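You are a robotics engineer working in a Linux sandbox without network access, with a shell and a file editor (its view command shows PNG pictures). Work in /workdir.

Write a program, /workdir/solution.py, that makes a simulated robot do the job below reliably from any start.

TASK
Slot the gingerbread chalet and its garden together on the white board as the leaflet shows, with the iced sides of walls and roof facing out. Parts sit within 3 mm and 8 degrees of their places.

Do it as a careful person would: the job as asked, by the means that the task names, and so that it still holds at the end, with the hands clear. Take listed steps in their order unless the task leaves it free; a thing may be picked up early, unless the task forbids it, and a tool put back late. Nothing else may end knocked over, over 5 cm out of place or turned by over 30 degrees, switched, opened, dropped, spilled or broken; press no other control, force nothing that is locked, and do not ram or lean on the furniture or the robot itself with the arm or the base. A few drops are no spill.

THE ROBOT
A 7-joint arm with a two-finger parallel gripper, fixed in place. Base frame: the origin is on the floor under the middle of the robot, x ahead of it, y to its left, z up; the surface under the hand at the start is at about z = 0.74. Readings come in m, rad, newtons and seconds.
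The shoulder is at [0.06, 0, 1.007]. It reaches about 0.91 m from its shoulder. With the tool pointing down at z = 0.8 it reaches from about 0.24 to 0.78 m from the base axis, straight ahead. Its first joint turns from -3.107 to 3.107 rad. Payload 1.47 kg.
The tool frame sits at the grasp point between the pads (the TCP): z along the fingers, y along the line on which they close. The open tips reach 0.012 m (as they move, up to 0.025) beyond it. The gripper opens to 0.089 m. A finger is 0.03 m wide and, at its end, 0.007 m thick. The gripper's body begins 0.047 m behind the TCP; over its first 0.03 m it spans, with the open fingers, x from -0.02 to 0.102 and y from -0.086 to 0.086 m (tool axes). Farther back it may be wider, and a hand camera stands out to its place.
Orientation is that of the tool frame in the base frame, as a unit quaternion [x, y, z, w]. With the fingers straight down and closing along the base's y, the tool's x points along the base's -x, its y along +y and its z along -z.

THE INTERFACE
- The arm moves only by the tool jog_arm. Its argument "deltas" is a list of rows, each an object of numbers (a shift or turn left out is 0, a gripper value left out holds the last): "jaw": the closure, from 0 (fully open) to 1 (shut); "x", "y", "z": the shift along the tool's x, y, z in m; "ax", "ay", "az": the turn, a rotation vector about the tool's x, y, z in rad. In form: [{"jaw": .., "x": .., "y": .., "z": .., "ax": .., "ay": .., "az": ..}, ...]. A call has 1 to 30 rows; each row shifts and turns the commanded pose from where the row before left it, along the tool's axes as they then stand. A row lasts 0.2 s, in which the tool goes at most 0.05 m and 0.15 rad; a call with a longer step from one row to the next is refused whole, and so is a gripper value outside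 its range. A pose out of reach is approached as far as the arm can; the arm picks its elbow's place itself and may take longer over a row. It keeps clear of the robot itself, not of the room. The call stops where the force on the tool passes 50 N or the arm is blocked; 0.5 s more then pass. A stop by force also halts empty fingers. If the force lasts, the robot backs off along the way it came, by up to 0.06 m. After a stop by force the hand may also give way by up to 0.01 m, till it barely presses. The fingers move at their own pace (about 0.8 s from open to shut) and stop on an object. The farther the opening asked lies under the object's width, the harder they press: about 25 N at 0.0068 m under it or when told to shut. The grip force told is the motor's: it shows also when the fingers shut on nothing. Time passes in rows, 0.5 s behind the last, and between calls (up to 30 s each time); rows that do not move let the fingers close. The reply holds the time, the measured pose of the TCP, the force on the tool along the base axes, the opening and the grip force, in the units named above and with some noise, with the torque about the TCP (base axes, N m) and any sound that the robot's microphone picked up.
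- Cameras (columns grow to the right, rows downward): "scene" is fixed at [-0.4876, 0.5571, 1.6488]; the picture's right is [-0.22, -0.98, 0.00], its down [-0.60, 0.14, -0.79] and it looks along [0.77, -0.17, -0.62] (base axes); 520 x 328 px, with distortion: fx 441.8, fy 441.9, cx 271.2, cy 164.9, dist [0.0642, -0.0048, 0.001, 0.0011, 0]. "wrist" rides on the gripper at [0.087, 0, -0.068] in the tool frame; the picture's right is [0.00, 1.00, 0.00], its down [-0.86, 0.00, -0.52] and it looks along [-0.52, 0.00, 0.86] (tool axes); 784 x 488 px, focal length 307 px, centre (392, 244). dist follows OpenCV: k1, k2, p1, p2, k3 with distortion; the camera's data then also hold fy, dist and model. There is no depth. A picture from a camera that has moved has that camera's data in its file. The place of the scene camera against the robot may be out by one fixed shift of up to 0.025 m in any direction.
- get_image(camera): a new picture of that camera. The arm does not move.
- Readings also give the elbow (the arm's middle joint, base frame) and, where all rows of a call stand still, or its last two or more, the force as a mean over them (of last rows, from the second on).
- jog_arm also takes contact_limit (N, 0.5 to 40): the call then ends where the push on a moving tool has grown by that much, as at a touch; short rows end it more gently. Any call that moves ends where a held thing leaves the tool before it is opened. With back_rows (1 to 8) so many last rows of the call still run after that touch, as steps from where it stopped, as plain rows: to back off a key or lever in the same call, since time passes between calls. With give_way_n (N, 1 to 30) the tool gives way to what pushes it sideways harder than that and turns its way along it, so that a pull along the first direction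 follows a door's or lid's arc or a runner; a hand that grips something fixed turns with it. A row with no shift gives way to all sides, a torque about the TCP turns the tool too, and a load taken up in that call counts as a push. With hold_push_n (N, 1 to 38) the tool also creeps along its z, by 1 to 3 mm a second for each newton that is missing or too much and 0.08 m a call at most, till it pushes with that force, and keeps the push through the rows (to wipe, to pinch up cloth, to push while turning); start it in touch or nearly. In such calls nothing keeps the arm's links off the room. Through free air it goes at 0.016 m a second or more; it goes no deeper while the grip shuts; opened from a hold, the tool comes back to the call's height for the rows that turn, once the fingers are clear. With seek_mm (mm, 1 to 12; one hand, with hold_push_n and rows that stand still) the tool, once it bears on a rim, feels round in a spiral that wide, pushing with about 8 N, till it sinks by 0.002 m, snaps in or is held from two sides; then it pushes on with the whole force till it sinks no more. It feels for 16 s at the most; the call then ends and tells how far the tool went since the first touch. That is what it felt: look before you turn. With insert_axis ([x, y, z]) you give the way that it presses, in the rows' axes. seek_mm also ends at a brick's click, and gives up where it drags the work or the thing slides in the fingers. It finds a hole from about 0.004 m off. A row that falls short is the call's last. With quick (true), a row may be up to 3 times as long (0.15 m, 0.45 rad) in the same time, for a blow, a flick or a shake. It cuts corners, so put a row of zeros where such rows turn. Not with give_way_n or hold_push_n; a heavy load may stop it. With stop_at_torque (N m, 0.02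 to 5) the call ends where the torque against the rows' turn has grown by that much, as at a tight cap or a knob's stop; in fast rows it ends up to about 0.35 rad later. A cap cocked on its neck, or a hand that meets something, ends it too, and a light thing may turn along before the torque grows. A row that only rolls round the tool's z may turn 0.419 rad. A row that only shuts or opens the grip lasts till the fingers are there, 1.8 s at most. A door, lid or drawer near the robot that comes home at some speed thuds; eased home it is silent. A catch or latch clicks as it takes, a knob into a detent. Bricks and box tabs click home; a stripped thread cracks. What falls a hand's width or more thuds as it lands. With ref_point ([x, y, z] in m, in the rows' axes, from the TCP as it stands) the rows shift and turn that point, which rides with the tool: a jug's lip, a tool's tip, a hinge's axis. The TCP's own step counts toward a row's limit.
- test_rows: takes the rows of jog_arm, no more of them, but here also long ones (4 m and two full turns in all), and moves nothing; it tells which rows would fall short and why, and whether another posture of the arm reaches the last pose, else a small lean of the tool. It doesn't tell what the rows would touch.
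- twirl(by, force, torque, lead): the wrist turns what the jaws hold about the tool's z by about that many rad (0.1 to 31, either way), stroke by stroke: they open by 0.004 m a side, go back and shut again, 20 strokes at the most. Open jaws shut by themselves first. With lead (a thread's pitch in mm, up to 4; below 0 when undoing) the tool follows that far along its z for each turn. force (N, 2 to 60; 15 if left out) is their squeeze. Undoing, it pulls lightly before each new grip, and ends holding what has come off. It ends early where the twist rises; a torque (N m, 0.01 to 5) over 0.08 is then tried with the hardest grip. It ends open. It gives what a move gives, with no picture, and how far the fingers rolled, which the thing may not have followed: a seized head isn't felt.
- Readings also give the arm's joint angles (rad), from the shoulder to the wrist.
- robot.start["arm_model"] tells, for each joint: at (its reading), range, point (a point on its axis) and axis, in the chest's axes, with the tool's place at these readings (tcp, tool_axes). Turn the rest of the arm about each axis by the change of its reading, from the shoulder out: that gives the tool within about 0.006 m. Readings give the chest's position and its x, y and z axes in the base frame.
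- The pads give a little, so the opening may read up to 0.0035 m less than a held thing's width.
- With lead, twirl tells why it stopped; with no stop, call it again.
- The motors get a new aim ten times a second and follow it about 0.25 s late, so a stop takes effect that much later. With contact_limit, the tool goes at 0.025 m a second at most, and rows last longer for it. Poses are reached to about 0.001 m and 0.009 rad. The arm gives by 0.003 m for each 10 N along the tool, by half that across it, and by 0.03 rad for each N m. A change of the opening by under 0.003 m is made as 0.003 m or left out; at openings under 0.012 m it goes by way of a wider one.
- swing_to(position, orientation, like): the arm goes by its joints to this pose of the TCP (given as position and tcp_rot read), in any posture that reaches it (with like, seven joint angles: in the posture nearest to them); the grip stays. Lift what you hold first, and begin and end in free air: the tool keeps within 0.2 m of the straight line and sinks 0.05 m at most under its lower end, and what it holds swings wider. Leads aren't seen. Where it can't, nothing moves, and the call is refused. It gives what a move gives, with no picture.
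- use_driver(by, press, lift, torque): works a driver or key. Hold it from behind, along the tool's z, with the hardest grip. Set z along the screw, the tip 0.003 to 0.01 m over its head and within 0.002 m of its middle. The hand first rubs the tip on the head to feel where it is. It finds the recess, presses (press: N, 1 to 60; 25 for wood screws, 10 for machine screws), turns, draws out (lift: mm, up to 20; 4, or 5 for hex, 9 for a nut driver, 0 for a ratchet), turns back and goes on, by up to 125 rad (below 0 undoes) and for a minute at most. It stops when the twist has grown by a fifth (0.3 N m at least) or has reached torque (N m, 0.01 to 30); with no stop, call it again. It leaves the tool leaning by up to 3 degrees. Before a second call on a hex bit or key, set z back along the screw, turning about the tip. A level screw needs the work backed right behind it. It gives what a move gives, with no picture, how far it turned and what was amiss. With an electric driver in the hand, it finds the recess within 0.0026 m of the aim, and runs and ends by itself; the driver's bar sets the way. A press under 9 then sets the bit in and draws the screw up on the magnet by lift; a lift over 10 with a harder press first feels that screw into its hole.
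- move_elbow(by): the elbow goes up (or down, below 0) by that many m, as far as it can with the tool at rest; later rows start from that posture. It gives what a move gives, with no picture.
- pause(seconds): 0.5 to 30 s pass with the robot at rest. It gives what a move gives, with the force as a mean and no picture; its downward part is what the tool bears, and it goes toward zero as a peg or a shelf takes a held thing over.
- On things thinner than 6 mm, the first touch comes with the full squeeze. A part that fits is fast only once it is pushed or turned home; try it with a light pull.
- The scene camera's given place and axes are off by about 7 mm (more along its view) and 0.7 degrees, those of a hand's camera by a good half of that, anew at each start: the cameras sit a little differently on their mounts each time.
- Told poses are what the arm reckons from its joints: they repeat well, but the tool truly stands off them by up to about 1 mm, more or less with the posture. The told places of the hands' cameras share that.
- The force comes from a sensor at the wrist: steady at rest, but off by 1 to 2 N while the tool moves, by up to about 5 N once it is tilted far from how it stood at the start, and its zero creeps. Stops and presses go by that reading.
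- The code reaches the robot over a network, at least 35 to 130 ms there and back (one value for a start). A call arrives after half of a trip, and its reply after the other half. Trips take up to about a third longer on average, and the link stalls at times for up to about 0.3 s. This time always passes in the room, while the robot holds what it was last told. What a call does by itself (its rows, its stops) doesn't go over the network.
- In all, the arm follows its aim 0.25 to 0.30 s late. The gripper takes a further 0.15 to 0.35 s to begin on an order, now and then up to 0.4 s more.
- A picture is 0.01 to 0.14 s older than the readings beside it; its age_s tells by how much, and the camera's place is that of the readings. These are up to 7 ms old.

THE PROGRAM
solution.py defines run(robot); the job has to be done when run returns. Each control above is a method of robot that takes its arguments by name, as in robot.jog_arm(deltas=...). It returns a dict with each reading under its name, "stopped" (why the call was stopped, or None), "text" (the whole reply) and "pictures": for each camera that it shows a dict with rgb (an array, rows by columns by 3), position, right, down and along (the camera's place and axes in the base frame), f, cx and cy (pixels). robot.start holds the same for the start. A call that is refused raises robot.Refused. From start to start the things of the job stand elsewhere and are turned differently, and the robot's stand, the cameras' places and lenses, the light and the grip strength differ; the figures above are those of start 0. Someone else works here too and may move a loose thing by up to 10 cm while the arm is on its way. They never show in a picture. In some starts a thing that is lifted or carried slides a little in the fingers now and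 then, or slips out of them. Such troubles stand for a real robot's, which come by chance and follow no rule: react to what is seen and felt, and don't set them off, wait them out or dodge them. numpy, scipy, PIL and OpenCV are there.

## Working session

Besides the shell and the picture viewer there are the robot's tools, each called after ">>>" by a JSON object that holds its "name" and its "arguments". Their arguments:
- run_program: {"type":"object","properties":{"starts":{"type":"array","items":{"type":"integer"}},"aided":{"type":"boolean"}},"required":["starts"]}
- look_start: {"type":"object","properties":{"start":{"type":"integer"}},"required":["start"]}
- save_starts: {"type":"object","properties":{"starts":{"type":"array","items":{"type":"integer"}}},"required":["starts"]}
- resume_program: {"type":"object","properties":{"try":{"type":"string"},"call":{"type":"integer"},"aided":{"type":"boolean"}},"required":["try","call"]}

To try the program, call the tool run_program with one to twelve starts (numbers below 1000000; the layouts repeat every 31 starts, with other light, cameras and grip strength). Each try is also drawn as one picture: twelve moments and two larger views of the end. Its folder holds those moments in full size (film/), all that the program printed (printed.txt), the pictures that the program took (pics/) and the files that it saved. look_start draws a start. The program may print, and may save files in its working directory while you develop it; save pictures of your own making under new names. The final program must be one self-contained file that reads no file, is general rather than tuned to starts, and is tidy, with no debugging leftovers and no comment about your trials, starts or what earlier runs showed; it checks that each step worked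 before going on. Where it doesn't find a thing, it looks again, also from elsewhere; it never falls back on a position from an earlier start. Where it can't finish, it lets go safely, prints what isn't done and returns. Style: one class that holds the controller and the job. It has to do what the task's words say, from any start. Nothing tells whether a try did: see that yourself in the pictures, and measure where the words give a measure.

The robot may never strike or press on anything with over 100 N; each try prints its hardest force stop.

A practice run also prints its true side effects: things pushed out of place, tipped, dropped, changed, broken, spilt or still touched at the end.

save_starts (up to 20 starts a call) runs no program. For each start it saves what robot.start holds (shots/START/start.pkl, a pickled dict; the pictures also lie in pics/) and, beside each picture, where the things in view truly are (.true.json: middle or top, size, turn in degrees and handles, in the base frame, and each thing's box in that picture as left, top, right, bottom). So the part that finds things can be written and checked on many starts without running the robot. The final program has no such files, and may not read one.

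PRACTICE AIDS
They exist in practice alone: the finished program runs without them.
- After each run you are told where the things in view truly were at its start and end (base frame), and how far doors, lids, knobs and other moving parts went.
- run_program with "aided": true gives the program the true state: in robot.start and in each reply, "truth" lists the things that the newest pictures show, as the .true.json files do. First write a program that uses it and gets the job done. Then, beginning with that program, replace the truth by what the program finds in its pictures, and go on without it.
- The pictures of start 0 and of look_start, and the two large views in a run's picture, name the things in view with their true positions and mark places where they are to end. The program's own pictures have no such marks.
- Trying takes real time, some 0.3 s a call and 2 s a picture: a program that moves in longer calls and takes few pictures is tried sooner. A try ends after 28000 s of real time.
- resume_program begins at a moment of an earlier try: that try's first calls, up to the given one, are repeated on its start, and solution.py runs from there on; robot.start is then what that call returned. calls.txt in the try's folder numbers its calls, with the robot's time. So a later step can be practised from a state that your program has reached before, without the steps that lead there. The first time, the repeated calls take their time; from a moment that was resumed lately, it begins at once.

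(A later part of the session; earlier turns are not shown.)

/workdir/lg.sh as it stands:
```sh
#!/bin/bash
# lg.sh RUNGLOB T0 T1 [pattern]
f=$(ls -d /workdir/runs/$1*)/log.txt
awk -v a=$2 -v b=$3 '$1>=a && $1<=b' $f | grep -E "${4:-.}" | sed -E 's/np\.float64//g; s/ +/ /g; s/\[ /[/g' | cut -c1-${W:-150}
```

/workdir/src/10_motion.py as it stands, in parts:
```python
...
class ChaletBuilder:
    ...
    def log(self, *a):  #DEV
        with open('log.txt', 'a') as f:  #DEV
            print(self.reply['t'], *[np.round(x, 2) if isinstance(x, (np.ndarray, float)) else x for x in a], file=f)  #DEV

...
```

```bash
cd /workdir; for r in 0 2 3; do echo == $r; ./lg.sh 024_start$r 100 3000 'PLAN|DOWN|PRESS|TROUBLE|EARLY' | cut -c1-90; done
```

```text
== 0
176.2 DOWN wall [0. 0.] -0.37 -0.56 short 0.0
179.4 PLAN wall 0.3 0.0 [0. 0. 0.06 0. 3.14 0. ] board
226.2 DOWN wall [0. 0.] -0.51 -0.29 short 0.0
229.4 PLAN gable 0.0 0.0 [-0. 0. 0.08 -3.14 0. 0. ] board
306.6 DOWN gable [0. 0.] 25.92 26.08 short 0.0
376.9 DOWN gable [1. 0.] 1.3 0.36 short 0.0
380.6 PLAN gable 0.0 0.0 [-0. 0. 0.08 -3.14 0. 0. ] board
476.5 DOWN gable [0. 0.] 0.67 0.72 short 0.0
479.8 PLAN plank 0.0 0.0 [-0. 0. 0.03 0. 3.14 0. ] board
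519.8 DOWN plank [0. 0.] 6.28 7.59 short 0.0
531.8 DOWN plank [1. 0.] 7.82 8.08 short 0.0
546.4 DOWN plank [-1. 0.] 6.99 7.7 short 0.0
556.7 DOWN plank [0. 0.9] 7.33 8.15 short 0.0
566.3 DOWN plank [0. -0.9] 7.63 7.87 short 0.0
577.8 DOWN plank [2. 0.] 6.51 7.49 short 0.0
588.4 DOWN plank [-2. 0.] 7.24 7.57 short 0.0
589.8 TROUBLE the plank does not go in
608.5 PLAN plank 0.0 0.0 [0. 0. 0.03 0. 3.14 0. ] board
659.0 DOWN plank [0. 0.] -2.24 -0.49 short 0.0
662.3 PLAN plank 0.0 0.0 [0. -0. 0.03 0. 3.14 0. ] board
732.0 TROUBLE the plank is not where it was
746.6 PLAN plank 0.0 0.0 [0. -0. 0.03 0. 3.14 0. ] board
780.1 DOWN plank [0. 0.] 8.76 8.71 short 0.0
788.2 DOWN plank [1. 0.] 7.67 8.41 short 0.0
797.9 DOWN plank [-1. 0.] 7.65 7.72 short 0.0
807.6 DOWN plank [0. 0.9] 7.42 8.0 short 0.0
818.1 DOWN plank [0. -0.9] 7.16 7.21 short 0.0
827.8 DOWN plank [2. 0.] 6.22 7.65 short 0.0
835.9 DOWN plank [-2. 0.] 7.73 7.97 short 0.0
837.4 TROUBLE the plank does not go in
855.0 PLAN plank 0.0 0.0 [0. -0. 0.03 0. 3.14 0. ] board
906.4 DOWN plank [0. 0.] -0.47 -0.65 short 0.0
910.2 PLAN plank 3.13 4.0 [0. 0. 0.03 0. 3.14 0. ] board
930.2 EARLY stopped in row 5: the held thing left the tool; the commanded pose is now the 
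931.3 TROUBLE the plank slipped out of the fingers
946.8 PLAN plank 3.13 4.0 [0. 0. 0.03 0. 3.14 0. ] board
994.8 DOWN plank [0. 0.] 2.05 3.85 short 4.0
998.2 PLAN plank 3.47 4.0 [-0. 0. 0.03 0. 2.97 0. ] board
1046.4 DOWN plank [0. 0.] 1.65 2.49 short 4.0
1049.4 PLAN beam 3.8 0.0 [-0. -0. 0.04 0. 2.79 -0. ] board
1089.7 DOWN beam [0. 0.] 7.2 7.96 short 0.0
1111.5 DOWN beam [1. 0.] -1.8 -1.75 short 0.0
1114.8 PLAN chimney 0.11 0.0 [0. -0. 0.04 3.14 -0. 0. ] board
1167.8 DOWN chimney [0. 0.] -3.15 0.07 short 0.0
1191.5 PRESSED -1.57
1193.1 PLAN red_fir 0.0 0.0 [-0. 0. 0.05 0. 3.14 0. ] board
1236.6 DOWN red_fir [0. 0.] 1.57 1.48 short 0.0
1239.8 PLAN red_fir 0.72 0.0 [-0.01 -0. 0.06 -0. 2.97 0. ] board
1290.2 DOWN red_fir [0. 0.] -1.13 -0.84 short 0.0
1293.8 PLAN white_fir 2.05 14.0 [0. 0. 0.08 -3.14 0. 0. ] board
1368.3 DOWN white_fir [0. 0.] 30.64 30.19 short 14.0
1420.0 DOWN white_fir [1. 0.] 28.9 31.19 short 14.0
1465.7 DOWN white_fir [-1. 0.] 31.85 31.51 short 14.0
1525.2 DOWN white_fir [0. 0.9] 12.7 13.56 short 14.0
1528.8 PLAN white_fir 2.05 14.0 [-0. -0. 0.08 0. 3.14 0. ] board
1621.5 DOWN white_fir [0. 0.] 11.79 11.32 short 14.0
1624.8 PLAN toadstool 2.53 0.0 [-0.01 0. 0.04 1.41 2.45 0.25] board
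1670.0 DOWN toadstool [0. 0.] 8.96 9.02 short 0.0
1704.8 DOWN toadstool [1. 0.] -2.28 4.9 short 0.0
1729.6 DOWN toadstool [-1. 0.] -2.7 2.89 short 0.0
1762.2 PRESSED -5.17
1763.8 TROUBLE the toadstool is not where it was
1831.4 EARLY None ['out of reach, approached as far as the arm can: row 7 (row 7: joint 3 
1833.1 EARLY None ['out of reach, approached as far as the arm can: row 2 (row 2: joint 3,
1866.1 EARLY None ['out of reach, approached as far as the arm can: row 15 (row 15: joint 
1866.9 EARLY None ['out of reach, approached as far as the arm can: row 1 (row 1: joint 6,
1905.7 EARLY None ['out of reach, approached as far as the arm can: row 13 (row 13: joint 
1907.5 EARLY None ['out of reach, approached as far as the arm can: row 1 (row 1: joint 7 
1993.6 EARLY None ["out of reach, approached as far as the arm can: row 17 (row 17: the ar
2011.5 EARLY None ['out of reach, approached as far as the arm can: row 11 (row 11: joint 
2012.3 EARLY None ['out of reach, approached as far as the arm can: row 1 (row 1: joint 1,
2057.6 EARLY None ['out of reach, approached as far as the arm can: row 15 (row 15: joint 
2058.5 EARLY None ['out of reach, approached as far as the arm can: row 1 (row 1: joint 7 
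2103.8 TROUBLE no toadstool was in sight
2105.4 TROUBLE no toadstool can be taken where it is
2106.6 TROUBLE no toadstool can be taken where it is
2107.9 TROUBLE no toadstool can be taken where it is
== 2
152.4 DOWN wall [0. 0.] -0.81 -0.59 short 0.0
155.7 PLAN wall 0.3 0.0 [0. 0. 0.06 0. 3.14 0. ] board
218.2 DOWN wall [0. 0.] -1.19 -0.52 short 0.0
221.5 PLAN gable 0.0 0.0 [-0. 0. 0.08 3.14 -0. 0. ] board
317.9 DOWN gable [0. 0.] -0.82 -0.55 short 0.0
321.4 PLAN gable 0.0 0.0 [0. -0. 0.08 0. 3.14 0. ] board
370.4 DOWN gable [0. 0.] 51.61 52.51 short 0.0
378.5 DOWN gable [1. 0.] 50.91 52.42 short 0.0
386.8 DOWN gable [-1. 0.] 51.35 52.45 short 0.0
394.9 DOWN gable [0. 0.9] 51.42 52.15 short 0.0
403.1 DOWN gable [0. -0.9] 51.02 52.4 short 0.0
437.1 DOWN gable [2. 0.] 25.9 25.88 short 0.0
446.7 DOWN gable [-2. 0.] 51.15 52.28 short 0.0
448.4 TROUBLE the gable does not go in
517.3 DOWN gable [0. 0.] -0.54 -0.42 short 0.0
520.6 PLAN gable 0.0 0.0 [0. -0. 0.08 0. 3.14 0. ] board
613.5 DOWN gable [0. 0.] 1.01 0.57 short 0.0
616.9 PLAN plank 0.0 0.0 [-0. 0. 0.03 0. 3.14 0. ] board
660.6 DOWN plank [0. 0.] -1.88 -1.0 short 0.0
663.9 PLAN plank 0.0 0.0 [-0. 0. 0.03 0. 3.14 0. ] board
695.0 DOWN plank [0. 0.] 8.9 8.88 short 0.0
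705.0 DOWN plank [1. 0.] 6.99 8.3 short 0.0
715.0 DOWN plank [-1. 0.] 7.06 7.82 short 0.0
723.5 DOWN plank [0. 0.9] 7.83 7.9 short 0.0
748.2 DOWN plank [0. -0.9] -1.83 -1.04 short 0.0
751.7 PLAN plank 3.1 4.0 [0. 0. 0.03 0. 3.14 0. ] board
771.5 EARLY stopped in row 6: the held thing left the tool; the commanded pose is now the 
771.5 TROUBLE the arm was stopped on its way
779.7 EARLY None ["out of reach, approached as far as the arm can: row 16 (row 16: the arm
795.7 PLAN plank 3.01 4.0 [-0. -0. 0.03 0. 3.14 0. ] board
840.8 DOWN plank [0. 0.] 2.07 3.47 short 4.0
844.2 PLAN plank 3.13 4.0 [0. 0. 0.03 0. 3.14 0. ] board
864.0 EARLY stopped in row 5: the held thing left the tool; the commanded pose is now the 
865.2 TROUBLE the plank slipped out of the fingers
868.4 EARLY None ['out of reach, approached as far as the arm can: row 7 (row 7: joint 6, 
869.2 EARLY None ['out of reach, approached as far as the arm can: row 1 (row 1: joint 6, 
889.0 PLAN plank 3.13 4.0 [0. 0. 0.03 0. 3.14 0. ] board
936.5 DOWN plank [0. 0.] 1.27 1.73 short 4.0
995.9 PLAN beam 1.83 0.0 [-0. -0. 0.03 3.14 -0. -0. ] board
1028.3 DOWN beam [0. 0.] 7.42 7.46 short 0.0
1039.4 DOWN beam [1. 0.] 7.51 7.77 short 0.0
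1060.7 DOWN beam [-1. 0.] -1.77 -0.89 short 0.0
1064.1 PLAN chimney 0.92 0.0 [0. 0. 0.04 -3.14 0. -0. ] board
1113.8 DOWN chimney [0. 0.] -0.46 0.34 short 0.0
1117.2 PLAN red_fir 0.0 0.0 [0. -0. 0.05 3.14 -0. -0. ] board
1164.9 DOWN red_fir [0. 0.] 1.35 1.18 short 0.0
1168.6 PLAN red_fir 0.3 0.0 [-0. 0. 0.06 0. 3.14 0. ] board
1218.3 DOWN red_fir [0. 0.] -0.35 -0.53 short 0.0
1221.7 PLAN white_fir 2.05 14.0 [-0. 0. 0.08 0. 3.14 0. ] board
1309.6 DOWN white_fir [0. 0.] 11.42 11.46 short 14.0
1312.8 PLAN white_fir 2.05 14.0 [-0. 0. 0.08 0. 3.14 0. ] board
1382.4 DOWN white_fir [0. 0.] 29.86 30.13 short 14.0
1429.2 DOWN white_fir [1. 0.] 29.81 30.33 short 14.0
1474.0 DOWN white_fir [-1. 0.] 29.81 30.24 short 14.0
1520.9 DOWN white_fir [0. 0.9] 29.71 30.35 short 14.0
1566.4 DOWN white_fir [0. -0.9] 29.42 30.33 short 14.0
1614.4 DOWN white_fir [2. 0.] 29.61 30.33 short 14.0
1660.7 DOWN white_fir [-2. 0.] 29.98 30.47 short 14.0
1663.8 TROUBLE the white_fir does not go in
1673.3 TROUBLE the fir_rack is not where it was
1741.7 TROUBLE the fir_rack is not where it was
1808.6 TROUBLE the fir_rack is not where it was
1815.8 TROUBLE the fir_rack is not where it was
== 3
114.8 EARLY None ['out of reach, approached as far as the arm can: row 13 (row 13: joint 6
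116.0 EARLY None ['out of reach, approached as far as the arm can: row 1 (row 1: joint 6 a
136.6 PLAN wall 0.12 0.0 [0. 0. 0.06 0. 3.14 0. ] board
176.3 DOWN wall [0. 0.] 7.06 7.27 short 0.0
208.5 DOWN wall [1. 0.] -2.24 -0.41 short 0.0
211.8 PLAN wall 0.39 0.0 [0. 0. 0.06 3.14 -0. 0. ] board
254.1 DOWN wall [0. 0.] 7.56 8.16 short 0.0
264.6 DOWN wall [1. 0.] 7.46 8.15 short 0.0
286.2 DOWN wall [-1. 0.] -1.04 -0.47 short 0.0
289.7 PLAN gable 0.0 0.0 [0. 0. 0.08 0. 3.14 0. ] board
391.9 DOWN gable [0. 0.] 0.01 -0.37 short 0.0
395.4 PLAN gable 0.02 0.0 [0. 0. 0.08 3.14 -0. -0. ] board
499.9 DOWN gable [0. 0.] 0.18 0.6 short 0.0
503.6 PLAN plank 0.0 0.0 [0. 0. 0.03 3.14 -0. 0. ] board
513.3 TROUBLE the plank is not where it was
534.2 PLAN plank 0.0 0.0 [-0. 0. 0.03 3.14 -0. -0. ] board
581.6 DOWN plank [0. 0.] -2.48 -0.95 short 0.0
585.0 PLAN plank 0.02 0.0 [0. -0. 0.03 3.14 -0. 0. ] board
638.1 DOWN plank [0. 0.] -2.43 -0.97 short 0.0
641.4 PLAN plank 3.24 4.0 [-0.01 0. 0.03 3.14 -0. 0. ] board
685.2 DOWN plank [0. 0.] 3.13 3.74 short 4.0
734.0 PLAN plank 2.91 4.0 [0. 0. 0.03 -3.14 0. -0. ] board
861.7 EARLY None ["out of reach, approached as far as the arm can: row 22 (row 22: the arm
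863.2 EARLY None ["out of reach, approached as far as the arm can: row 3 (row 3: the arm w
863.2 TROUBLE it found no way there; nothing moved
888.5 PLAN plank 0.3 0.0 [-0. 0. 0.03 -3.14 0. -0. ] board
910.1 EARLY None ['out of reach, approached as far as the arm can: row 19 (row 19: joint 6
910.9 EARLY None ['out of reach, approached as far as the arm can: row 1 (row 1: joint 6, 
910.9 TROUBLE it found no way there; nothing moved
932.9 PLAN plank 0.0 0.0 [-0. 0. 0.03 -3.14 0. 0. ] board
953.5 EARLY None ['out of reach, approached as far as the arm can: row 19 (row 19: joint 6
954.4 EARLY None ['out of reach, approached as far as the arm can: row 1 (row 1: joint 6, 
954.4 TROUBLE it found no way there; nothing moved
976.9 PLAN plank 0.3 0.0 [-0. 0. 0.03 -3.14 0. -0. ] board
997.5 EARLY None ['out of reach, approached as far as the arm can: row 19 (row 19: joint 6
998.4 EARLY None ['out of reach, approached as far as the arm can: row 1 (row 1: joint 6, 
998.4 TROUBLE it found no way there; nothing moved
1020.4 PLAN plank 0.0 0.0 [-0. -0. 0.03 3.14 -0. -0. ] board
1040.9 EARLY None ['out of reach, approached as far as the arm can: row 19 (row 19: joint 
1041.7 EARLY None ['out of reach, approached as far as the arm can: row 1 (row 1: joint 6,
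1041.7 TROUBLE it found no way there; nothing moved
1065.1 PLAN plank 0.0 0.0 [0. -0. 0.03 3.14 -0. -0. ] board
1087.7 EARLY None ['out of reach, approached as far as the arm can: row 19 (row 19: joint 
1088.5 EARLY None ['out of reach, approached as far as the arm can: row 1 (row 1: joint 6,awk: warning: command line argument `/workdir/runs/024_start2' is a directory: skipped
```

View /workdir/runs/024_start8/film.png

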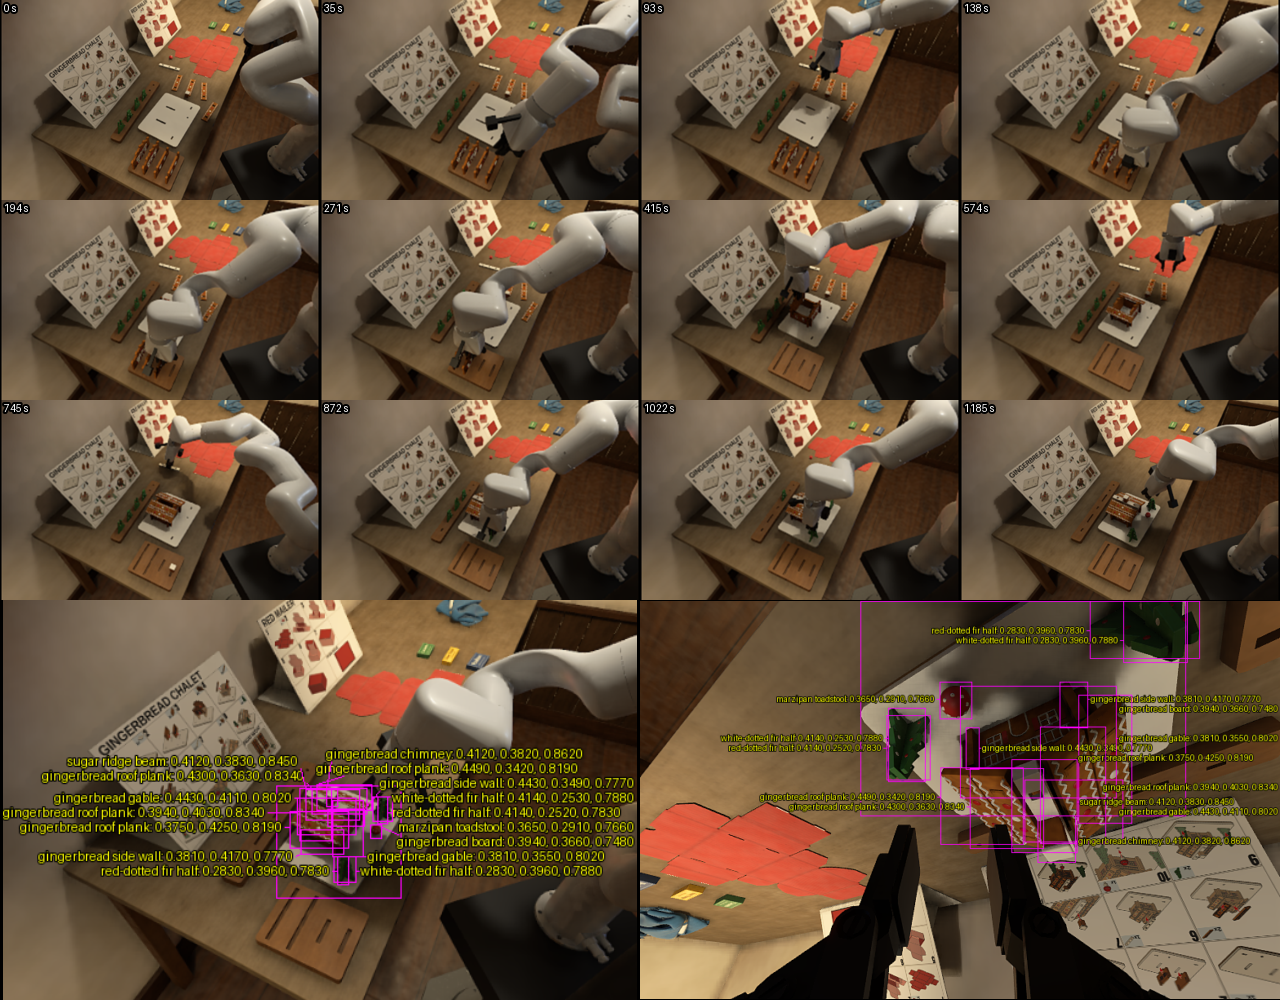

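```bash
cd /workdir && cat > lg.sh <<'EOF'
#!/bin/bash
# lg.sh RUN T0 T1 [pattern]
f=/workdir/runs/$1/log.txt
awk -v a=$2 -v b=$3 '$1>=a && $1<=b' $f | grep -E "${4:-.}" | sed -E 's/np\.float64//g; s/ +/ /g; s/\[ /[/g; s/(\.[0-9])[0-9]+/\1/g' | cut -c1-${W:-150}
EOF
sed -i 's/; s\/(\\.\[0-9\])\[0-9\]+\/\\1\/g//' lg.sh; cat lg.sh | tail -1; W=190 ./lg.sh 024_start0 480 535; echo; W=190 ./lg.sh 024_start0 608 645 'view|grip|track|anchor|held|pick'
```

```text
awk -v a=$2 -v b=$3 '$1>=a && $1<=b' $f | grep -E "${4:-.}" | sed -E 's/np\.float64//g; s/ +/ /g; s/\[ /[/g' | cut -c1-${W:-150}
487.6 view 43
487.6 track plank [-0.3 -0.12 -0.35 -0.59 -0.27 -4.2 ] 196 0.81 1.92
487.6 pick err [-0.3 -0.2 -0.4] tilt 0 yaw 43.0
492.8 view 44
492.8 track plank [-0.44 0.05 0.16 -0.83 -1.02 2.02] 185 0.89 2.32
492.8 pick err [-0.8 -0.2 -0.2] tilt 0 yaw 43.0
495.7 creep 2.77 [-3.42 -1.42 0. ] [0. 0. 0.] 0.1
496.6 creep 1.67 [-3.42 -1.42 0. ] [0.31 -0.05 0.06] 0.0
497.4 creep 0.37 [-3.42 -1.52 0. ] [0.31 -0.25 0.26] 0.1
498.2 creep 0.47 [-3.42 -1.52 0. ] [0.41 -0.25 0.16] 0.1
499.0 creep -0.43 [-3.32 -1.42 0. ] [0.01 -0.15 0.36] 0.0
500.2 clasp 30.0 3.3 [-0.44 0.34 0.14]
506.9 view 45
506.9 grip [-0.97 0.45 0.08 -0.41 -7.69 1.24] 141 0.87 0.88 -0.24
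506.9 track board [-0.55 0.11 0.34 2.47 0.78 1.27] 568 0.89 0.51
506.9 anchor [0.07 -0.26 -0.61 -2.3 -4.05 -1.56] 177 0.94
506.9 held err [-0.3 -0.8 -0. ] tilt 28 yaw 134.0 board err [-0.1 -1.2 0.5] tilt 0 yaw -46.0 to go [-1.53 18.7 66.64 1.7 -6.57 4.99]
509.7 view 46
509.7 grip [-0.1 -0.03 0.15 0.47 -1.85 -1. ] 141 0.93 0.92 -0.24
509.7 track board [-0.1 0.06 -0.12 0.83 1.06 0.13] 465 0.74 0.22
509.7 anchor [0.18 -0.15 -0.31 -1.67 -3.02 -2.7 ] 217 0.88
509.7 held err [0.2 -1.9 -0.7] tilt 28 yaw 135.0 board err [-0.2 -1.2 0.4] tilt 0 yaw -46.0 to go [-1.87 1.17 26.24 -1.77 3.28 11.13]
512.4 creep 14.8 [-2.08 -0.41 -0.6 ] [0. 0. 0.] 3.3
513.2 creep 14.8 [-2.08 -0.41 -0.6 ] [0.05 0. 0.08] 3.2
514.0 creep 13.79 [-1.86 -0.75 -0.39] [-0.05 0.2 0.08] 3.6
514.9 creep 11.83 [-2.03 -0.31 -0.62] [-0.25 0.5 0.18] 3.0
515.7 creep 12.45 [-1.83 -0.51 -0.47] [-0.15 0. 0.08] 3.0
516.5 creep 11.04 [-2.57 -1.08 -0.52] [-0.05 0. 0.18] 4.0
517.3 creep 10.54 [-1.81 -0.25 -0.56] [-0.65 0.5 1.38] 3.1
518.1 creep 10.04 [-2.05 -0.62 -0.51] [-1.65 1. 2.18] 3.6
519.0 creep 9.48 [-2.07 -0.91 -0.4 ] [-0.45 0. 0.58] 3.1
519.8 creep 8.78 [-1.14 -0.25 -0.32] [-1.05 1. 2.18] 3.4
519.8 view 47
519.8 grip [0.000e+00 1.000e-02 -1.330e+00 1.300e-01 -1.463e+01 3.300e-01] 135 0.96 0.96 -0.14
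519.8 track board [0.16 -0.4 0.15 1.75 1.34 -0.03] 415 0.78 0.12
519.8 anchor [0.24 0.04 -0.23 -4.56 -0.78 -2.1 ] 197 0.86
519.8 held err [-0.2 -1.5 -0.2] tilt 28 yaw 134.0 board err [-0. -1.6 0.6] tilt 0 yaw -46.0 to go [-1.38 0.76 7.59 1.08 -8.88 4.05]
519.8 DOWN plank [0. 0.] 6.28 7.59 short 0.0
521.2 view 48
521.2 grip [0.03 0. -0.24 0.36 0.64 0.06] 143 0.91 0.89 -0.19
521.2 track board [0.14 0.29 0.09 0.52 -1.24 0.24] 461 0.77 0.13
521.2 anchor [0.22 -0.01 -0.42 -5.09 -1.66 -3.26] 225 0.87
521.2 held err [0.4 -1.8 -0.4] tilt 28 yaw 134.0 board err [0.1 -1.3 0.7] tilt 0 yaw -46.0 to go [-2.04 0.59 16.53 -0.37 -9.82 5.54]
523.6 creep 14.67 [-1.97 -0.5 -0.53] [0. 0. 0.] 3.0
524.4 creep 14.62 [-1.85 -0.52 -0.48] [-0.17 -0.05 0.07] 2.5
525.2 creep 13.13 [-2.37 -0.72 -0.59] [0.03 0.15 -0.13] 3.1
526.0 creep 12.1 [-1.94 -1.07 -0.3 ] [0.13 0.45 -0.13] 3.7
526.9 creep 12.19 [-1.96 -1.04 -0.32] [0.23 0.45 -0.03] 4.1
527.7 creep 12.19 [-1.96 -1.04 -0.32] [0.03 0.45 -0.03] 3.1
528.5 creep 11.02 [-2.38 -1.34 -0.36] [0.13 0.45 0.17] 3.6
529.3 creep 11.11 [-2.51 -1.41 -0.38] [0.03 0.45 0.17] 3.6
530.1 creep 10.46 [-2.4 -1.63 -0.25] [0.13 0.35 0.97] 3.0
531.0 creep 10.48 [-2.81 -1.82 -0.33] [-0.77 1.05 0.77] 3.3
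531.8 creep 10.32 [-3.06 -1.68 -0.48] [-0.27 0.65 2.07] 3.8
531.8 view 49
531.8 grip [0.06 0.01 -0.25 0.07 -9.95 -0.24] 137 0.97 0.99 -0.19
531.8 track board [0.02 0.01 -0.29 -0.55 1.13 0.18] 403 0.76 0.0
531.8 anchor [0.25 0.06 -0.34 -5.46 -0.89 -2.86] 186 0.84
531.8 held err [-0.3 -1. -0.8] tilt 28 yaw 134.0 board err [0.1 -1.3 0.4] tilt 0 yaw -46.0 to go [-4.91 1.36 8.08 3. -3.17 6.65]
531.8 DOWN plank [1. 0.] 7.82 8.08 short 0.0
533.2 view 50
533.2 grip [-0.02 -0. -0.04 0.57 -0.46 -0.17] 143 0.95 0.97 -0.16
533.2 track board [-0.2 -0.13 0.15 -0.46 -1.45 -0.31] 438 0.8 0.12
533.2 anchor [0.16 -0.03 -0.19 -3.23 -1.66 -1.46] 203 0.8
533.2 held err [-0.5 -2.1 -0.6] tilt 28 yaw 134.0 board err [-0.1 -1.4 0.5] tilt 0 yaw -46.0 to go [-4.96 0.86 16.13 2.72 -5.43 6.07]

611.9 view 60
611.9 track plank [-0.47 0.26 -0.57 -0.5 -0.43 -1.34] 198 0.84 2.13
611.9 pick err [-1. -0. -0.5] tilt 0 yaw 47.0
617.1 view 61
617.1 track plank [-0.31 -0.19 -0.04 -0.66 -0.71 -0.2 ] 190 0.89 2.41
617.1 pick err [-1.3 -0.2 -0.5] tilt 0 yaw 47.0
631.0 view 62
631.0 grip [-0.78 0.44 -0.17 -0.64 -8.94 1.64] 142 0.9 0.88 -0.21
631.0 track board [0.02 -0.01 -0.25 -1.09 -3.19 1.03] 561 0.86 0.54
631.0 anchor [0.08 -0.25 -0.78 -2.88 -2.74 -2.65] 172 0.91
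631.0 held err [0.1 -1.4 -0.6] tilt 28 yaw 134.0 board err [-0. -0.3 0.5] tilt 0 yaw -46.0 to go [-0.17 16.5 67.27 0.79 -11.94 0.94]
633.8 view 63
633.8 grip [-0.06 -0.01 0.14 0.23 -2.29 -0.88] 143 0.92 0.89 -0.22
633.8 track board [0.04 0.04 0.22 -0.95 2.06 -0.31] 464 0.87 0.12
633.8 anchor [0.15 -0.13 -0.39 -1.07 -2.46 -3.15] 182 0.88
633.8 held err [0.2 -1.8 -0.3] tilt 28 yaw 134.0 board err [-0. -0.2 0.7] tilt 0 yaw -46.0 to go [-0.51 -0.61 26.34 5.35 0.8 2.73]
```

```bash
cd /workdir && ls runs/024_start0 | grep -v -E '^view|^state'; sed -n '1,8p;300,306p' runs/024_start0/calls.txt | cut -c1-220; python3 - <<'EOF'
import re,numpy as np
for r in (0,2,3,8,10,21):
    prev=-99;out=[]
    for l in open(f'/workdir/runs/024_start{r}/log.txt'):
        if 'creep' in l:
            t=float(l.split()[0]); v=np.array(re.findall(r'\[([^\]]*)\]',l)[0].split(),float)
            if t-prev>12: out.append(f'{t:.0f}:{v[0]:.1f},{v[1]:.1f}')
            prev=t
        if 'EARLY' in l: out.append('E')
    print(r,' '.join(out[:26]))
EOF
```

```text
calls.txt
film
film.png
log.txt
pics
printed.txt
solution.py
1 1.3 s jog_arm
2 4.9 s swing_to
3 6.7 s jog_arm
4 6.8 s get_image
5 9.8 s jog_arm
6 9.8 s get_image
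7 14.0 s jog_arm
8 14.1 s get_image
300 363.9 s jog_arm
301 364.7 s jog_arm
302 365.5 s jog_arm
303 366.3 s jog_arm
304 367.1 s jog_arm
305 368.0 s jog_arm
306 368.8 s jog_arm
0 110:0.7,1.3 159:-0.3,-0.8 190:0.2,0.9 208:-0.6,-0.6 240:0.8,0.1 265:-0.5,-0.9 390:-0.6,0.4 417:-1.0,-0.9 496:-3.4,-1.4 512:-2.1,-0.4 603:-0.4,-1.1 620:0.1,-0.5 636:0.4,-1.4 676:0.4,-0.8 762:-0.6,0.2 777:-1.2,0.1 850:-0.0,-0.5 866:-0.3,-1.1 883:-0.4,-0.6 924:-0.3,-0.6 E 961:-0.4,0.8 978:-0.1,0.5 1012:-0.9,0.6 1028:-0.4,-0.0 1064:-0.4,0.9
2 108:-1.3,0.6 128:-0.8,0.3 179:-0.5,-0.1 207:0.1,0.3 240:-0.6,-0.4 265:-0.4,-0.6 342:0.4,-0.5 368:-0.5,-0.3 440:-0.3,-0.6 456:-0.7,-0.1 496:-0.7,-0.1 E E 518:0.1,-0.3 550:-0.0,-0.2 596:-0.2,1.0 612:-0.3,0.7 652:0.1,0.0 717:-0.4,2.4 760:-0.5,2.8 E E 784:0.4,-0.1 806:0.2,-0.0 869:-1.1,0.3 889:-0.3,-0.3
3 E E 148:0.1,0.6 170:-0.6,0.6 223:-1.2,0.4 247:-1.7,-0.3 301:-0.6,1.2 324:-2.1,0.1 408:-0.8,1.2 434:-1.1,-0.3 546:0.0,0.3 562:-0.7,-0.5 600:-0.4,0.6 617:-0.6,-0.2 655:-0.4,0.8 673:-0.4,-0.7 708:0.0,0.0 746:0.5,0.8 763:-0.5,-0.1 E E 878:-1.5,-1.8 899:-2.5,-1.2 E E 924:-1.8,-1.0
8 128:0.6,1.2 154:0.6,-0.5 184:1.6,0.9 211:1.0,-0.5 272:1.4,1.2 299:0.2,0.6 373:1.6,0.8 397:0.9,0.2 470:-0.7,0.9 487:0.8,0.9 528:-0.3,-0.1 544:-0.2,0.9 582:-1.1,1.1 597:0.2,1.0 634:-1.4,1.6 651:-0.1,2.8 693:-0.7,0.4 710:0.9,0.7 743:0.3,-0.0 789:0.2,1.4 812:0.3,1.1 842:1.7,1.0 866:0.7,0.7 896:0.8,0.6 917:1.5,0.8 962:1.4,1.0
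10 104:-0.5,-0.5 121:-0.6,0.2 171:-0.3,-0.9 197:-0.5,-1.2 251:-0.5,-0.5 274:-1.1,-0.1 346:-0.8,-0.5 376:-0.9,-0.3 556:0.8,-1.6 571:-0.9,-1.6 631:0.9,-0.5 647:0.2,-1.4 687:0.7,-0.6 704:-0.7,-1.0 756:0.1,-1.0 778:0.5,-1.1 810:1.5,-1.4 826:1.3,-0.5 855:1.1,-0.6 911:1.3,-1.2 1026:-0.2,0.4 1049:-0.5,-0.2 1125:-0.6,0.0 1144:0.5,0.1 1191:0.2,0.5 1212:-0.1,-0.3
21 110:0.4,1.0 136:-0.8,0.3 167:-0.5,0.7 198:-0.9,0.1 232:-0.2,-0.4 261:-1.3,0.2 335:-1.6,-1.8 366:-2.9,-1.9 462:-0.3,0.2 530:-0.2,1.0 561:0.3,1.1 630:-1.1,0.8 644:-1.2,0.8 678:-0.8,1.6 692:-0.1,1.8 766:-0.8,1.4 E E 811:-0.4,-0.1 827:-0.4,-0.2 858:-0.9,0.2 E E E 904:0.4,-0.2 919:0.4,0.1
```

```bash
cd /workdir && W=170 ./lg.sh 024_start21 1325 1383 'grip|anchor|held|DOWN'; ./lg.sh 024_start21 1374 1383 creep; ./lg.sh 024_start21 1468 1475 creep; echo; W=170 ./lg.sh 024_start0 1305 1369 'grip|anchor|held|DOWN';  ./lg.sh 024_start0 1361 1369 creep
```

```text
1336.9 grip [-0.4 -0.24 -0.07 3.52 -12.32 -6.8 ] 95 0.97 0.94 -0.09
1336.9 anchor [0.05 0.2 -0.03 1.32 -0.38 -0.71] 162 0.95
1336.9 held err [0.6 0.4 1.8] tilt 1 yaw 171.0 board err [0.5 1.3 2. ] tilt 0 yaw -99.0 to go [-0.74 0.79 148.59 -6.13 -21.14 10.9 ]
1340.6 grip [0.01 -0.02 -0.04 0.21 -0.42 0.28] 95 0.84 0.94 -0.08
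1340.6 anchor [0.05 0.22 0.06 1.59 -0.91 -1.02] 117 0.96
1340.6 held err [0.6 -0.1 1.3] tilt 0 yaw 171.0 board err [0.7 1. 1.6] tilt 0 yaw -99.0 to go [-2.6 1.19 83.21 -7.27 -0.3 1.6 ]
1382.4 grip [-0.03 0.1 -0.31 -0.13 -9.27 0.12] 78 0.91 0.72 -0.03
1382.4 anchor [-0.18 0.09 0.26 3.36 -0.2 0.36] 103 0.88
1382.4 held err [0.4 0.7 1.2] tilt 0 yaw 171.0 board err [0.8 0.7 1.9] tilt 0 yaw -99.0 to go [-3.43 0.67 30.13 -0.98 -9.05 0.1 ]
1382.4 DOWN white_fir [0. 0.] 29.86 30.13 short 14.0
1374.7 creep 25.96 [-2.82 1.8 0.01] [-0.18 0. -0.26] 4.2
1375.5 creep 25.06 [-2.62 1.7 0.01] [-0.08 -0.1 -0.16] 3.9
1376.4 creep 23.86 [-2.42 1.6 0.01] [0.02 -0.2 -0.06] 4.1
1377.3 creep 22.86 [-2.73 1.6 0.01] [0.02 0. -0.16] 4.4
1378.1 creep 21.96 [-3.23 2.5 0.01] [0.12 0. -0.16] 4.7
1379.0 creep 20.96 [-3.13 2.5 0.01] [0.12 0. -0.26] 4.7
1379.8 creep 20.16 [-3.24 2.4 0.01] [0.02 0. -0.06] 4.5
1380.7 creep 20.16 [-3.14 2.4 0.01] [0.02 0. -0.06] 4.1
1381.6 creep 19.26 [-3.24 2.4 0.01] [0.22 0.3 1.14] 4.4
1382.4 creep 18.36 [-3.54 2.3 0.01] [0.12 0.6 3.44] 4.1
1468.0 creep 23.6 [-3.65 2.76 0.01] [-0.17 0.08 0.07] 4.5
1468.8 creep 23.6 [-3.65 2.76 0.01] [-0.07 0.08 -0.03] 4.5
1469.7 creep 22.21 [-3.96 2.76 0.02] [-0.17 0.08 0.17] 3.9
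1470.5 creep 21.11 [-3.86 2.76 0.02] [-0.07 0.08 0.17] 4.5
1471.4 creep 20.21 [-3.86 2.66 0.02] [0.03 -0.02 0.07] 4.5
1472.3 creep 19.2 [-3.77 2.46 0.01] [0.13 0.28 0.57] 4.5
1473.1 creep 18.91 [-3.97 2.46 0.02] [0.23 0.38 1.57] 4.1
1474.0 creep 18.31 [-4.17 2.26 0.02] [0.23 0.48 2.47] 4.2

1319.4 grip [-0.36 0.27 -0.05 9.54 -12.11 -2.76] 76 0.87 0.47 -0.23
1319.4 anchor [-0.11 -0.19 0.13 3.3 -0.84 -1.18] 166 0.96
1319.4 held err [0.4 -0.5 0.2] tilt 1 yaw 44.0 board err [0. -0.5 -0.3] tilt 0 yaw -46.0 to go [-0.89 -1.24 149.29 3.33 12.31 1.51]
1323.6 grip [0.02 0.06 0.28 0.89 1.39 -0.22] 76 0.85 0.47 -0.24
1323.6 anchor [-0.06 -0.13 0.45 0.58 -3.36 -1.2 ] 150 0.94
1323.6 held err [0.5 -0.9 0.3] tilt 0 yaw 44.0 board err [-0.1 -0.9 -0.7] tilt 0 yaw -46.0 to go [-1.000e-02 -1.760e+00 8.008e+01 -6.560e+00 -1.430e+00 9.800e-01]
1368.3 grip [0. 0.4 -0.14 -3.38 5.74 1.36] 77 0.92 0.89 -0.04
1368.3 anchor [0.05 -0.08 0.57 4.08 -4.94 -1.57] 132 0.92
1368.3 held err [-0. -1.1 -0.1] tilt 2 yaw 44.0 board err [-0.1 -1. -0.6] tilt 0 yaw -46.0 to go [-2.17 -3.62 30.19 -15.8 -8.5 0. ]
1368.3 DOWN white_fir [0. 0.] 30.64 30.19 short 14.0
1361.0 creep 26.34 [0.68 4.14 -0.02] [0.1 -0.03 0.01] 4.9
1361.8 creep 25.34 [0.78 4.24 -0.02] [0.4 0.17 0.01] 4.8
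1362.6 creep 24.14 [0.58 4.44 -0.02] [0.1 -0.03 0.01] 4.1
1363.4 creep 23.24 [0.67 4.23 -0.02] [0. -0.23 0.11] 4.4
1364.2 creep 23.24 [0.77 4.33 -0.02] [0.1 -0.13 0.01] 4.6
1365.0 creep 21.84 [0.77 4.13 -0.02] [0.2 -0.13 0.21] 4.7
1365.9 creep 21.04 [0.57 4.23 -0.02] [0.1 -0.13 0.21] 5.4
1366.7 creep 20.14 [0.56 4.02 -0.02] [0. 0.07 1.01] 4.7
1367.5 creep 19.64 [0.56 3.82 -0.01] [0.3 0.07 1.11] 4.5
1368.3 creep 19.14 [0.46 3.72 -0.01] [0.3 0.17 1.91] 4.5
```

```bash
cd /workdir && ./lg.sh 024_start0 1324 1361 creep | awk 'NR%2==1'; python3 - <<'EOF'
import re,numpy as np
L=[]
for r in (0,2,3,8,10,21):
    A=[]
    for l in open(f'/workdir/runs/024_start{r}/log.txt'):
        if 'creep' in l:
            t=float(l.split()[0]); b=re.findall(r'\[([^\]]*)\]',l); A.append(np.r_[t,np.array(b[1].split(),float)])
    A=np.array(A); d=np.diff(A,axis=0); ok=(d[:,0]<1.2)&(np.abs(d[:,1:]).max(1)<0.8)
    print(r,d[ok,1:].std(0)/2**.5)
EOF
```

```text
1326.6 creep 54.95 [0.18 1.14 -0. ] [0. 0. 0.] 4.3
1328.2 creep 53.95 [-0.02 1.13 -0. ] [0.1 -0.23 -0.09] 5.2
1329.9 creep 51.75 [0.07 1.13 -0. ] [-0.2 -0.33 0.21] 4.7
1331.5 creep 49.45 [0.16 1.32 -0. ] [0. -0.23 -0.19] 4.5
1333.1 creep 48.75 [0.16 1.22 -0. ] [-0.2 -0.53 0.01] 5.0
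1334.8 creep 48.34 [0.36 2.51 -0.01] [0.1 -0.23 0.01] 4.9
1336.4 creep 47.55 [0.05 2.11 -0.01] [0.1 -0.43 -0.19] 5.2
1338.0 creep 45.94 [0.45 2.61 -0.01] [-0.4 -0.23 0.11] 4.5
1339.7 creep 46.24 [1.75 3.11 -0.02] [0.1 -0.43 0.21] 4.4
1341.3 creep 45.14 [1.55 3.5 -0.02] [-0.1 -0.43 0.21] 5.1
1343.0 creep 44.04 [0.64 3.2 -0.01] [0. -0.23 -0.09] 5.3
1344.6 creep 42.94 [0.54 3.4 -0.01] [-0.4 -0.33 -0.19] 4.7
1346.2 creep 41.63 [1.63 3.99 -0.02] [0. -0.33 -0.09] 4.4
1347.9 creep 39.43 [1.53 4.09 -0.02] [0.3 -0.23 0.11] 5.0
1349.5 creep 38.63 [1.92 3.98 -0.02] [0. -0.23 -0.09] 4.3
1351.2 creep 36.53 [1.72 4.28 -0.02] [-0.2 0.07 -0.09] 4.6
1352.8 creep 34.53 [1.71 4.07 -0.02] [0.1 0.07 0.31] 4.3
1354.4 creep 32.33 [1.8 4.16 -0.02] [0.2 -0.23 0.31] 5.3
1356.1 creep 31.43 [1.8 4.06 -0.02] [0.5 0.07 -0.09] 5.3
1357.7 creep 29.94 [0.7 4.15 -0.02] [-0.2 -0.33 0.01] 4.4
1359.3 creep 27.73 [0.99 4.35 -0.02] [0.1 -0.23 0.51] 4.8
1361.0 creep 26.34 [0.68 4.14 -0.02] [0.1 -0.03 0.01] 4.9
0 [0.14585786 0.14689004 0.1655198 ]
2 [0.15037713 0.1493584  0.16418783]
3 [0.14184296 0.14838318 0.16808367]
8 [0.12867931 0.1274607  0.14942151]
10 [0.15067289 0.15486667 0.16607331]
21 [0.07669652 0.08633021 0.10343276]
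```

```bash
cd /workdir && ./lg.sh 024_start0 910 932 | grep -v view | tail -12;  ./lg.sh 024_start21 751 780 | grep -v view| tail -14; ./lg.sh 024_start21 844 866 | grep -v view| tail -12; ./lg.sh 024_start2 480 520 | grep -v view| tail -18
```

```text
915.5 track plank [-0.46 -0.7 -0.78 -0.39 -0.82 -1.09] 198 0.88 2.18
915.5 pick err [0. -0.8 -0.5] tilt 0 yaw 64.0
921.0 track plank [-0.26 -0.27 0.36 -0.52 -1.13 -2.14] 184 0.92 2.47
921.0 pick err [-0.2 -1. -0.1] tilt 0 yaw 64.0
923.9 creep 3.18 [-0.27 -0.63 0. ] [0. 0. 0.] 0.1
924.8 creep 2.38 [-0.47 -0.53 0. ] [0.02 0.05 0.05] 0.0
925.6 creep 1.18 [-0.07 -0.73 0. ] [-0.18 0.05 0.35] 0.0
926.4 creep 1.28 [-0.17 -0.63 0. ] [-0.18 -0.05 0.45] 0.0
927.2 creep 0.28 [-0.17 -0.63 0. ] [0.02 -0.05 0.25] 0.0
928.2 clasp 29.7 5.5 [-0.07 0.42 -0.37]
930.2 EARLY stopped in row 5: the held thing left the tool; the commanded pose is now the measured one []
931.3 TROUBLE the plank slipped out of the fingers
751.7 track board [0.27 -0.18 0.54 2.87 -3.45 -1.58] 841 0.83 0.21
751.7 anchor [0.19 -0.21 -1.1 -3.97 1.78 1.88] 188 0.92
751.7 misfit plank [-0.3 0.55 -0.28 -4.35 5.63 -1.07] 172 [0.89, 0.87, 0.86, 0.79] err [0.3 0.5 1.5] tilt 28 yaw 81.0
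751.7 PLAN plank 3.1 4.0 [0. 0. 0.03 0. 3.14 0. ] board
757.1 track plank [0.18 -0.08 0.58 0.9 0. -0.93] 198 0.9 2.41
757.1 pick err [0.8 1.2 1. ] tilt 0 yaw -173.0
762.9 track plank [0.08 -0.55 0.06 -0.69 -0.13 -0.22] 190 0.96 2.53
762.9 pick err [0.9 0.7 1.1] tilt 0 yaw -173.0
765.9 creep -0.41 [-0.83 1.42 0. ] [0. 0. 0.] 0.0
767.9 clasp 30.0 5.4 [0.27 -0.03 0.48]
771.5 EARLY stopped in row 6: the held thing left the tool; the commanded pose is now the measured one []
771.5 TROUBLE the arm was stopped on its way
779.7 EARLY None ["out of reach, approached as far as the arm can: row 16 (row 16: the arm would meet the robot's body; short by 0.005 m and 0.087 rad
844.2 misfit plank [-0.35 -0.02 0.69 -0.96 15.41 -1.81] 176 [0.94, 0.96, 0.87, 0.74] err [0.3 0.5 0.3] tilt 28 yaw -99.0
844.2 PLAN plank 3.13 4.0 [0. 0. 0.03 0. 3.14 0. ] board
849.7 track plank [-0.46 -0.12 0.12 -0.61 0. -0.16] 198 0.9 2.3
849.7 pick err [0.7 0.8 0.5] tilt 0 yaw -1.0
855.3 track plank [0.06 -0.42 0.23 -0.76 0.1 0.72] 192 0.93 2.49
855.3 pick err [0.7 0.4 0.8] tilt 0 yaw -1.0
858.3 creep 2.28 [-0.93 0.21 0. ] [0. 0. 0.] 0.0
859.2 creep 1.48 [-1.03 0.01 0. ] [0.03 -0.13 -0.18] 0.2
860.0 creep 0.28 [-1.03 0.21 0. ] [-0.07 -0.03 0.02] 0.1
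862.3 clasp 30.5 3.1 [0.24 0.03 0.41]
864.0 EARLY stopped in row 5: the held thing left the tool; the commanded pose is now the measured one []
865.2 TROUBLE the plank slipped out of the fingers
496.0 creep 2.43 [-0.65 -0.06 0. ] [0. 0. 0.] 0.1
496.8 creep 1.33 [-0.55 -0.26 0. ] [0.09 0.44 0.05] 0.1
497.6 creep 0.43 [-0.55 -0.36 0. ] [-0.11 0.34 0.05] 0.1
498.4 creep 0.23 [-0.65 -0.26 0. ] [-0.31 0.64 0.35] 0.0
499.4 clasp 30.4 2.3 [-0.29 -0.05 -0.14]
504.3 EARLY None ['out of reach, approached as far as the arm can: row 13 (row 13: joint 1 at its end (1 is at the shoulder); short by 0.011 m and 0.0
505.1 EARLY None ['out of reach, approached as far as the arm can: row 1 (row 1: joint 1 at its end (1 is at the shoulder); short by 0.011 m and 0.017
513.0 grip [-0.47 0.34 -0.23 -0.31 -1.88 1.07] 141 0.83 0.96 -0.22
513.0 track board [0.31 0.58 0.01 0.49 1.4 -0.81] 652 0.81 0.51
513.0 anchor [-0.41 -0.12 -0.72 2.37 -0.03 -3.29] 171 0.75
513.0 held err [0.5 -0.7 -0.3] tilt 28 yaw 32.0 board err [1. 0.6 -0.2] tilt 0 yaw 32.0 to go [-1.000e-02 1.814e+01 6.741e+01 -6.070e+00 -1.040e+00 3.
515.8 grip [0. -0. -0.08 -0.09 -0.97 0.56] 142 0.91 0.91 -0.21
515.8 track board [0.05 -0.14 -0.15 -6.67 5.9 0.27] 580 0.8 0.41
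515.8 anchor [-0.22 0.23 -0.11 -0.47 1.4 -0.94] 163 0.78
515.8 held err [0.2 -0.1 -0.4] tilt 28 yaw 32.0 board err [1. 0.4 -0.3] tilt 0 yaw 32.0 to go [-0.46 0.4 26.96 -11.6 -3.71 0.66]
518.4 creep 15.55 [0.11 -0.29 0.03] [0. 0. 0.] 2.5
519.2 creep 14.27 [0.09 0.19 -0.1 ] [0.21 -0.13 0.13] 2.8
520.0 creep 13.72 [-0.23 -0.05 0.12] [0.21 0.07 0.03] 2.6
```

```bash
cd /workdir && ./lg.sh 024_start21 771 812 | cut -c1-140| grep -v creep; grep -n -E "^[0-9]+ 7(6[6-9]|7[0-9])\." runs/024_start21/calls.txt | cut -d: -f2 | tr '\n' ';'
```

```text
771.5 EARLY stopped in row 6: the held thing left the tool; the commanded pose is now the measured one []
771.5 TROUBLE the arm was stopped on its way
775.7 view 83
779.7 EARLY None ["out of reach, approached as far as the arm can: row 16 (row 16: the arm would meet the robot's body; short by 0.005 m and
789.9 view 84
795.7 view 85
795.7 search plank 2.09 [0.37 -0.32 0.74]
795.7 PLAN plank 3.01 4.0 [-0. -0. 0.03 0. 3.14 0. ] board
802.6 view 86
802.6 track plank [-0.48 0.21 -0.29 -0.37 -0.25 -1.67] 198 0.9 2.24
802.6 pick err [0.5 1.1 0.1] tilt 0 yaw -167.0
808.0 view 87
808.0 track plank [0.28 -0.31 0.38 -1.68 -0.16 0.47] 192 0.92 2.44
808.0 pick err [0.8 0.8 0.5] tilt 0 yaw -167.0
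663 767.9 s jog_arm;664 769.6 s jog_arm;665 771.5 s jog_arm;666 772.6 s pause;667 775.7 s jog_arm;668 775.8 s get_image;669 779.7 s jog_arm;
```

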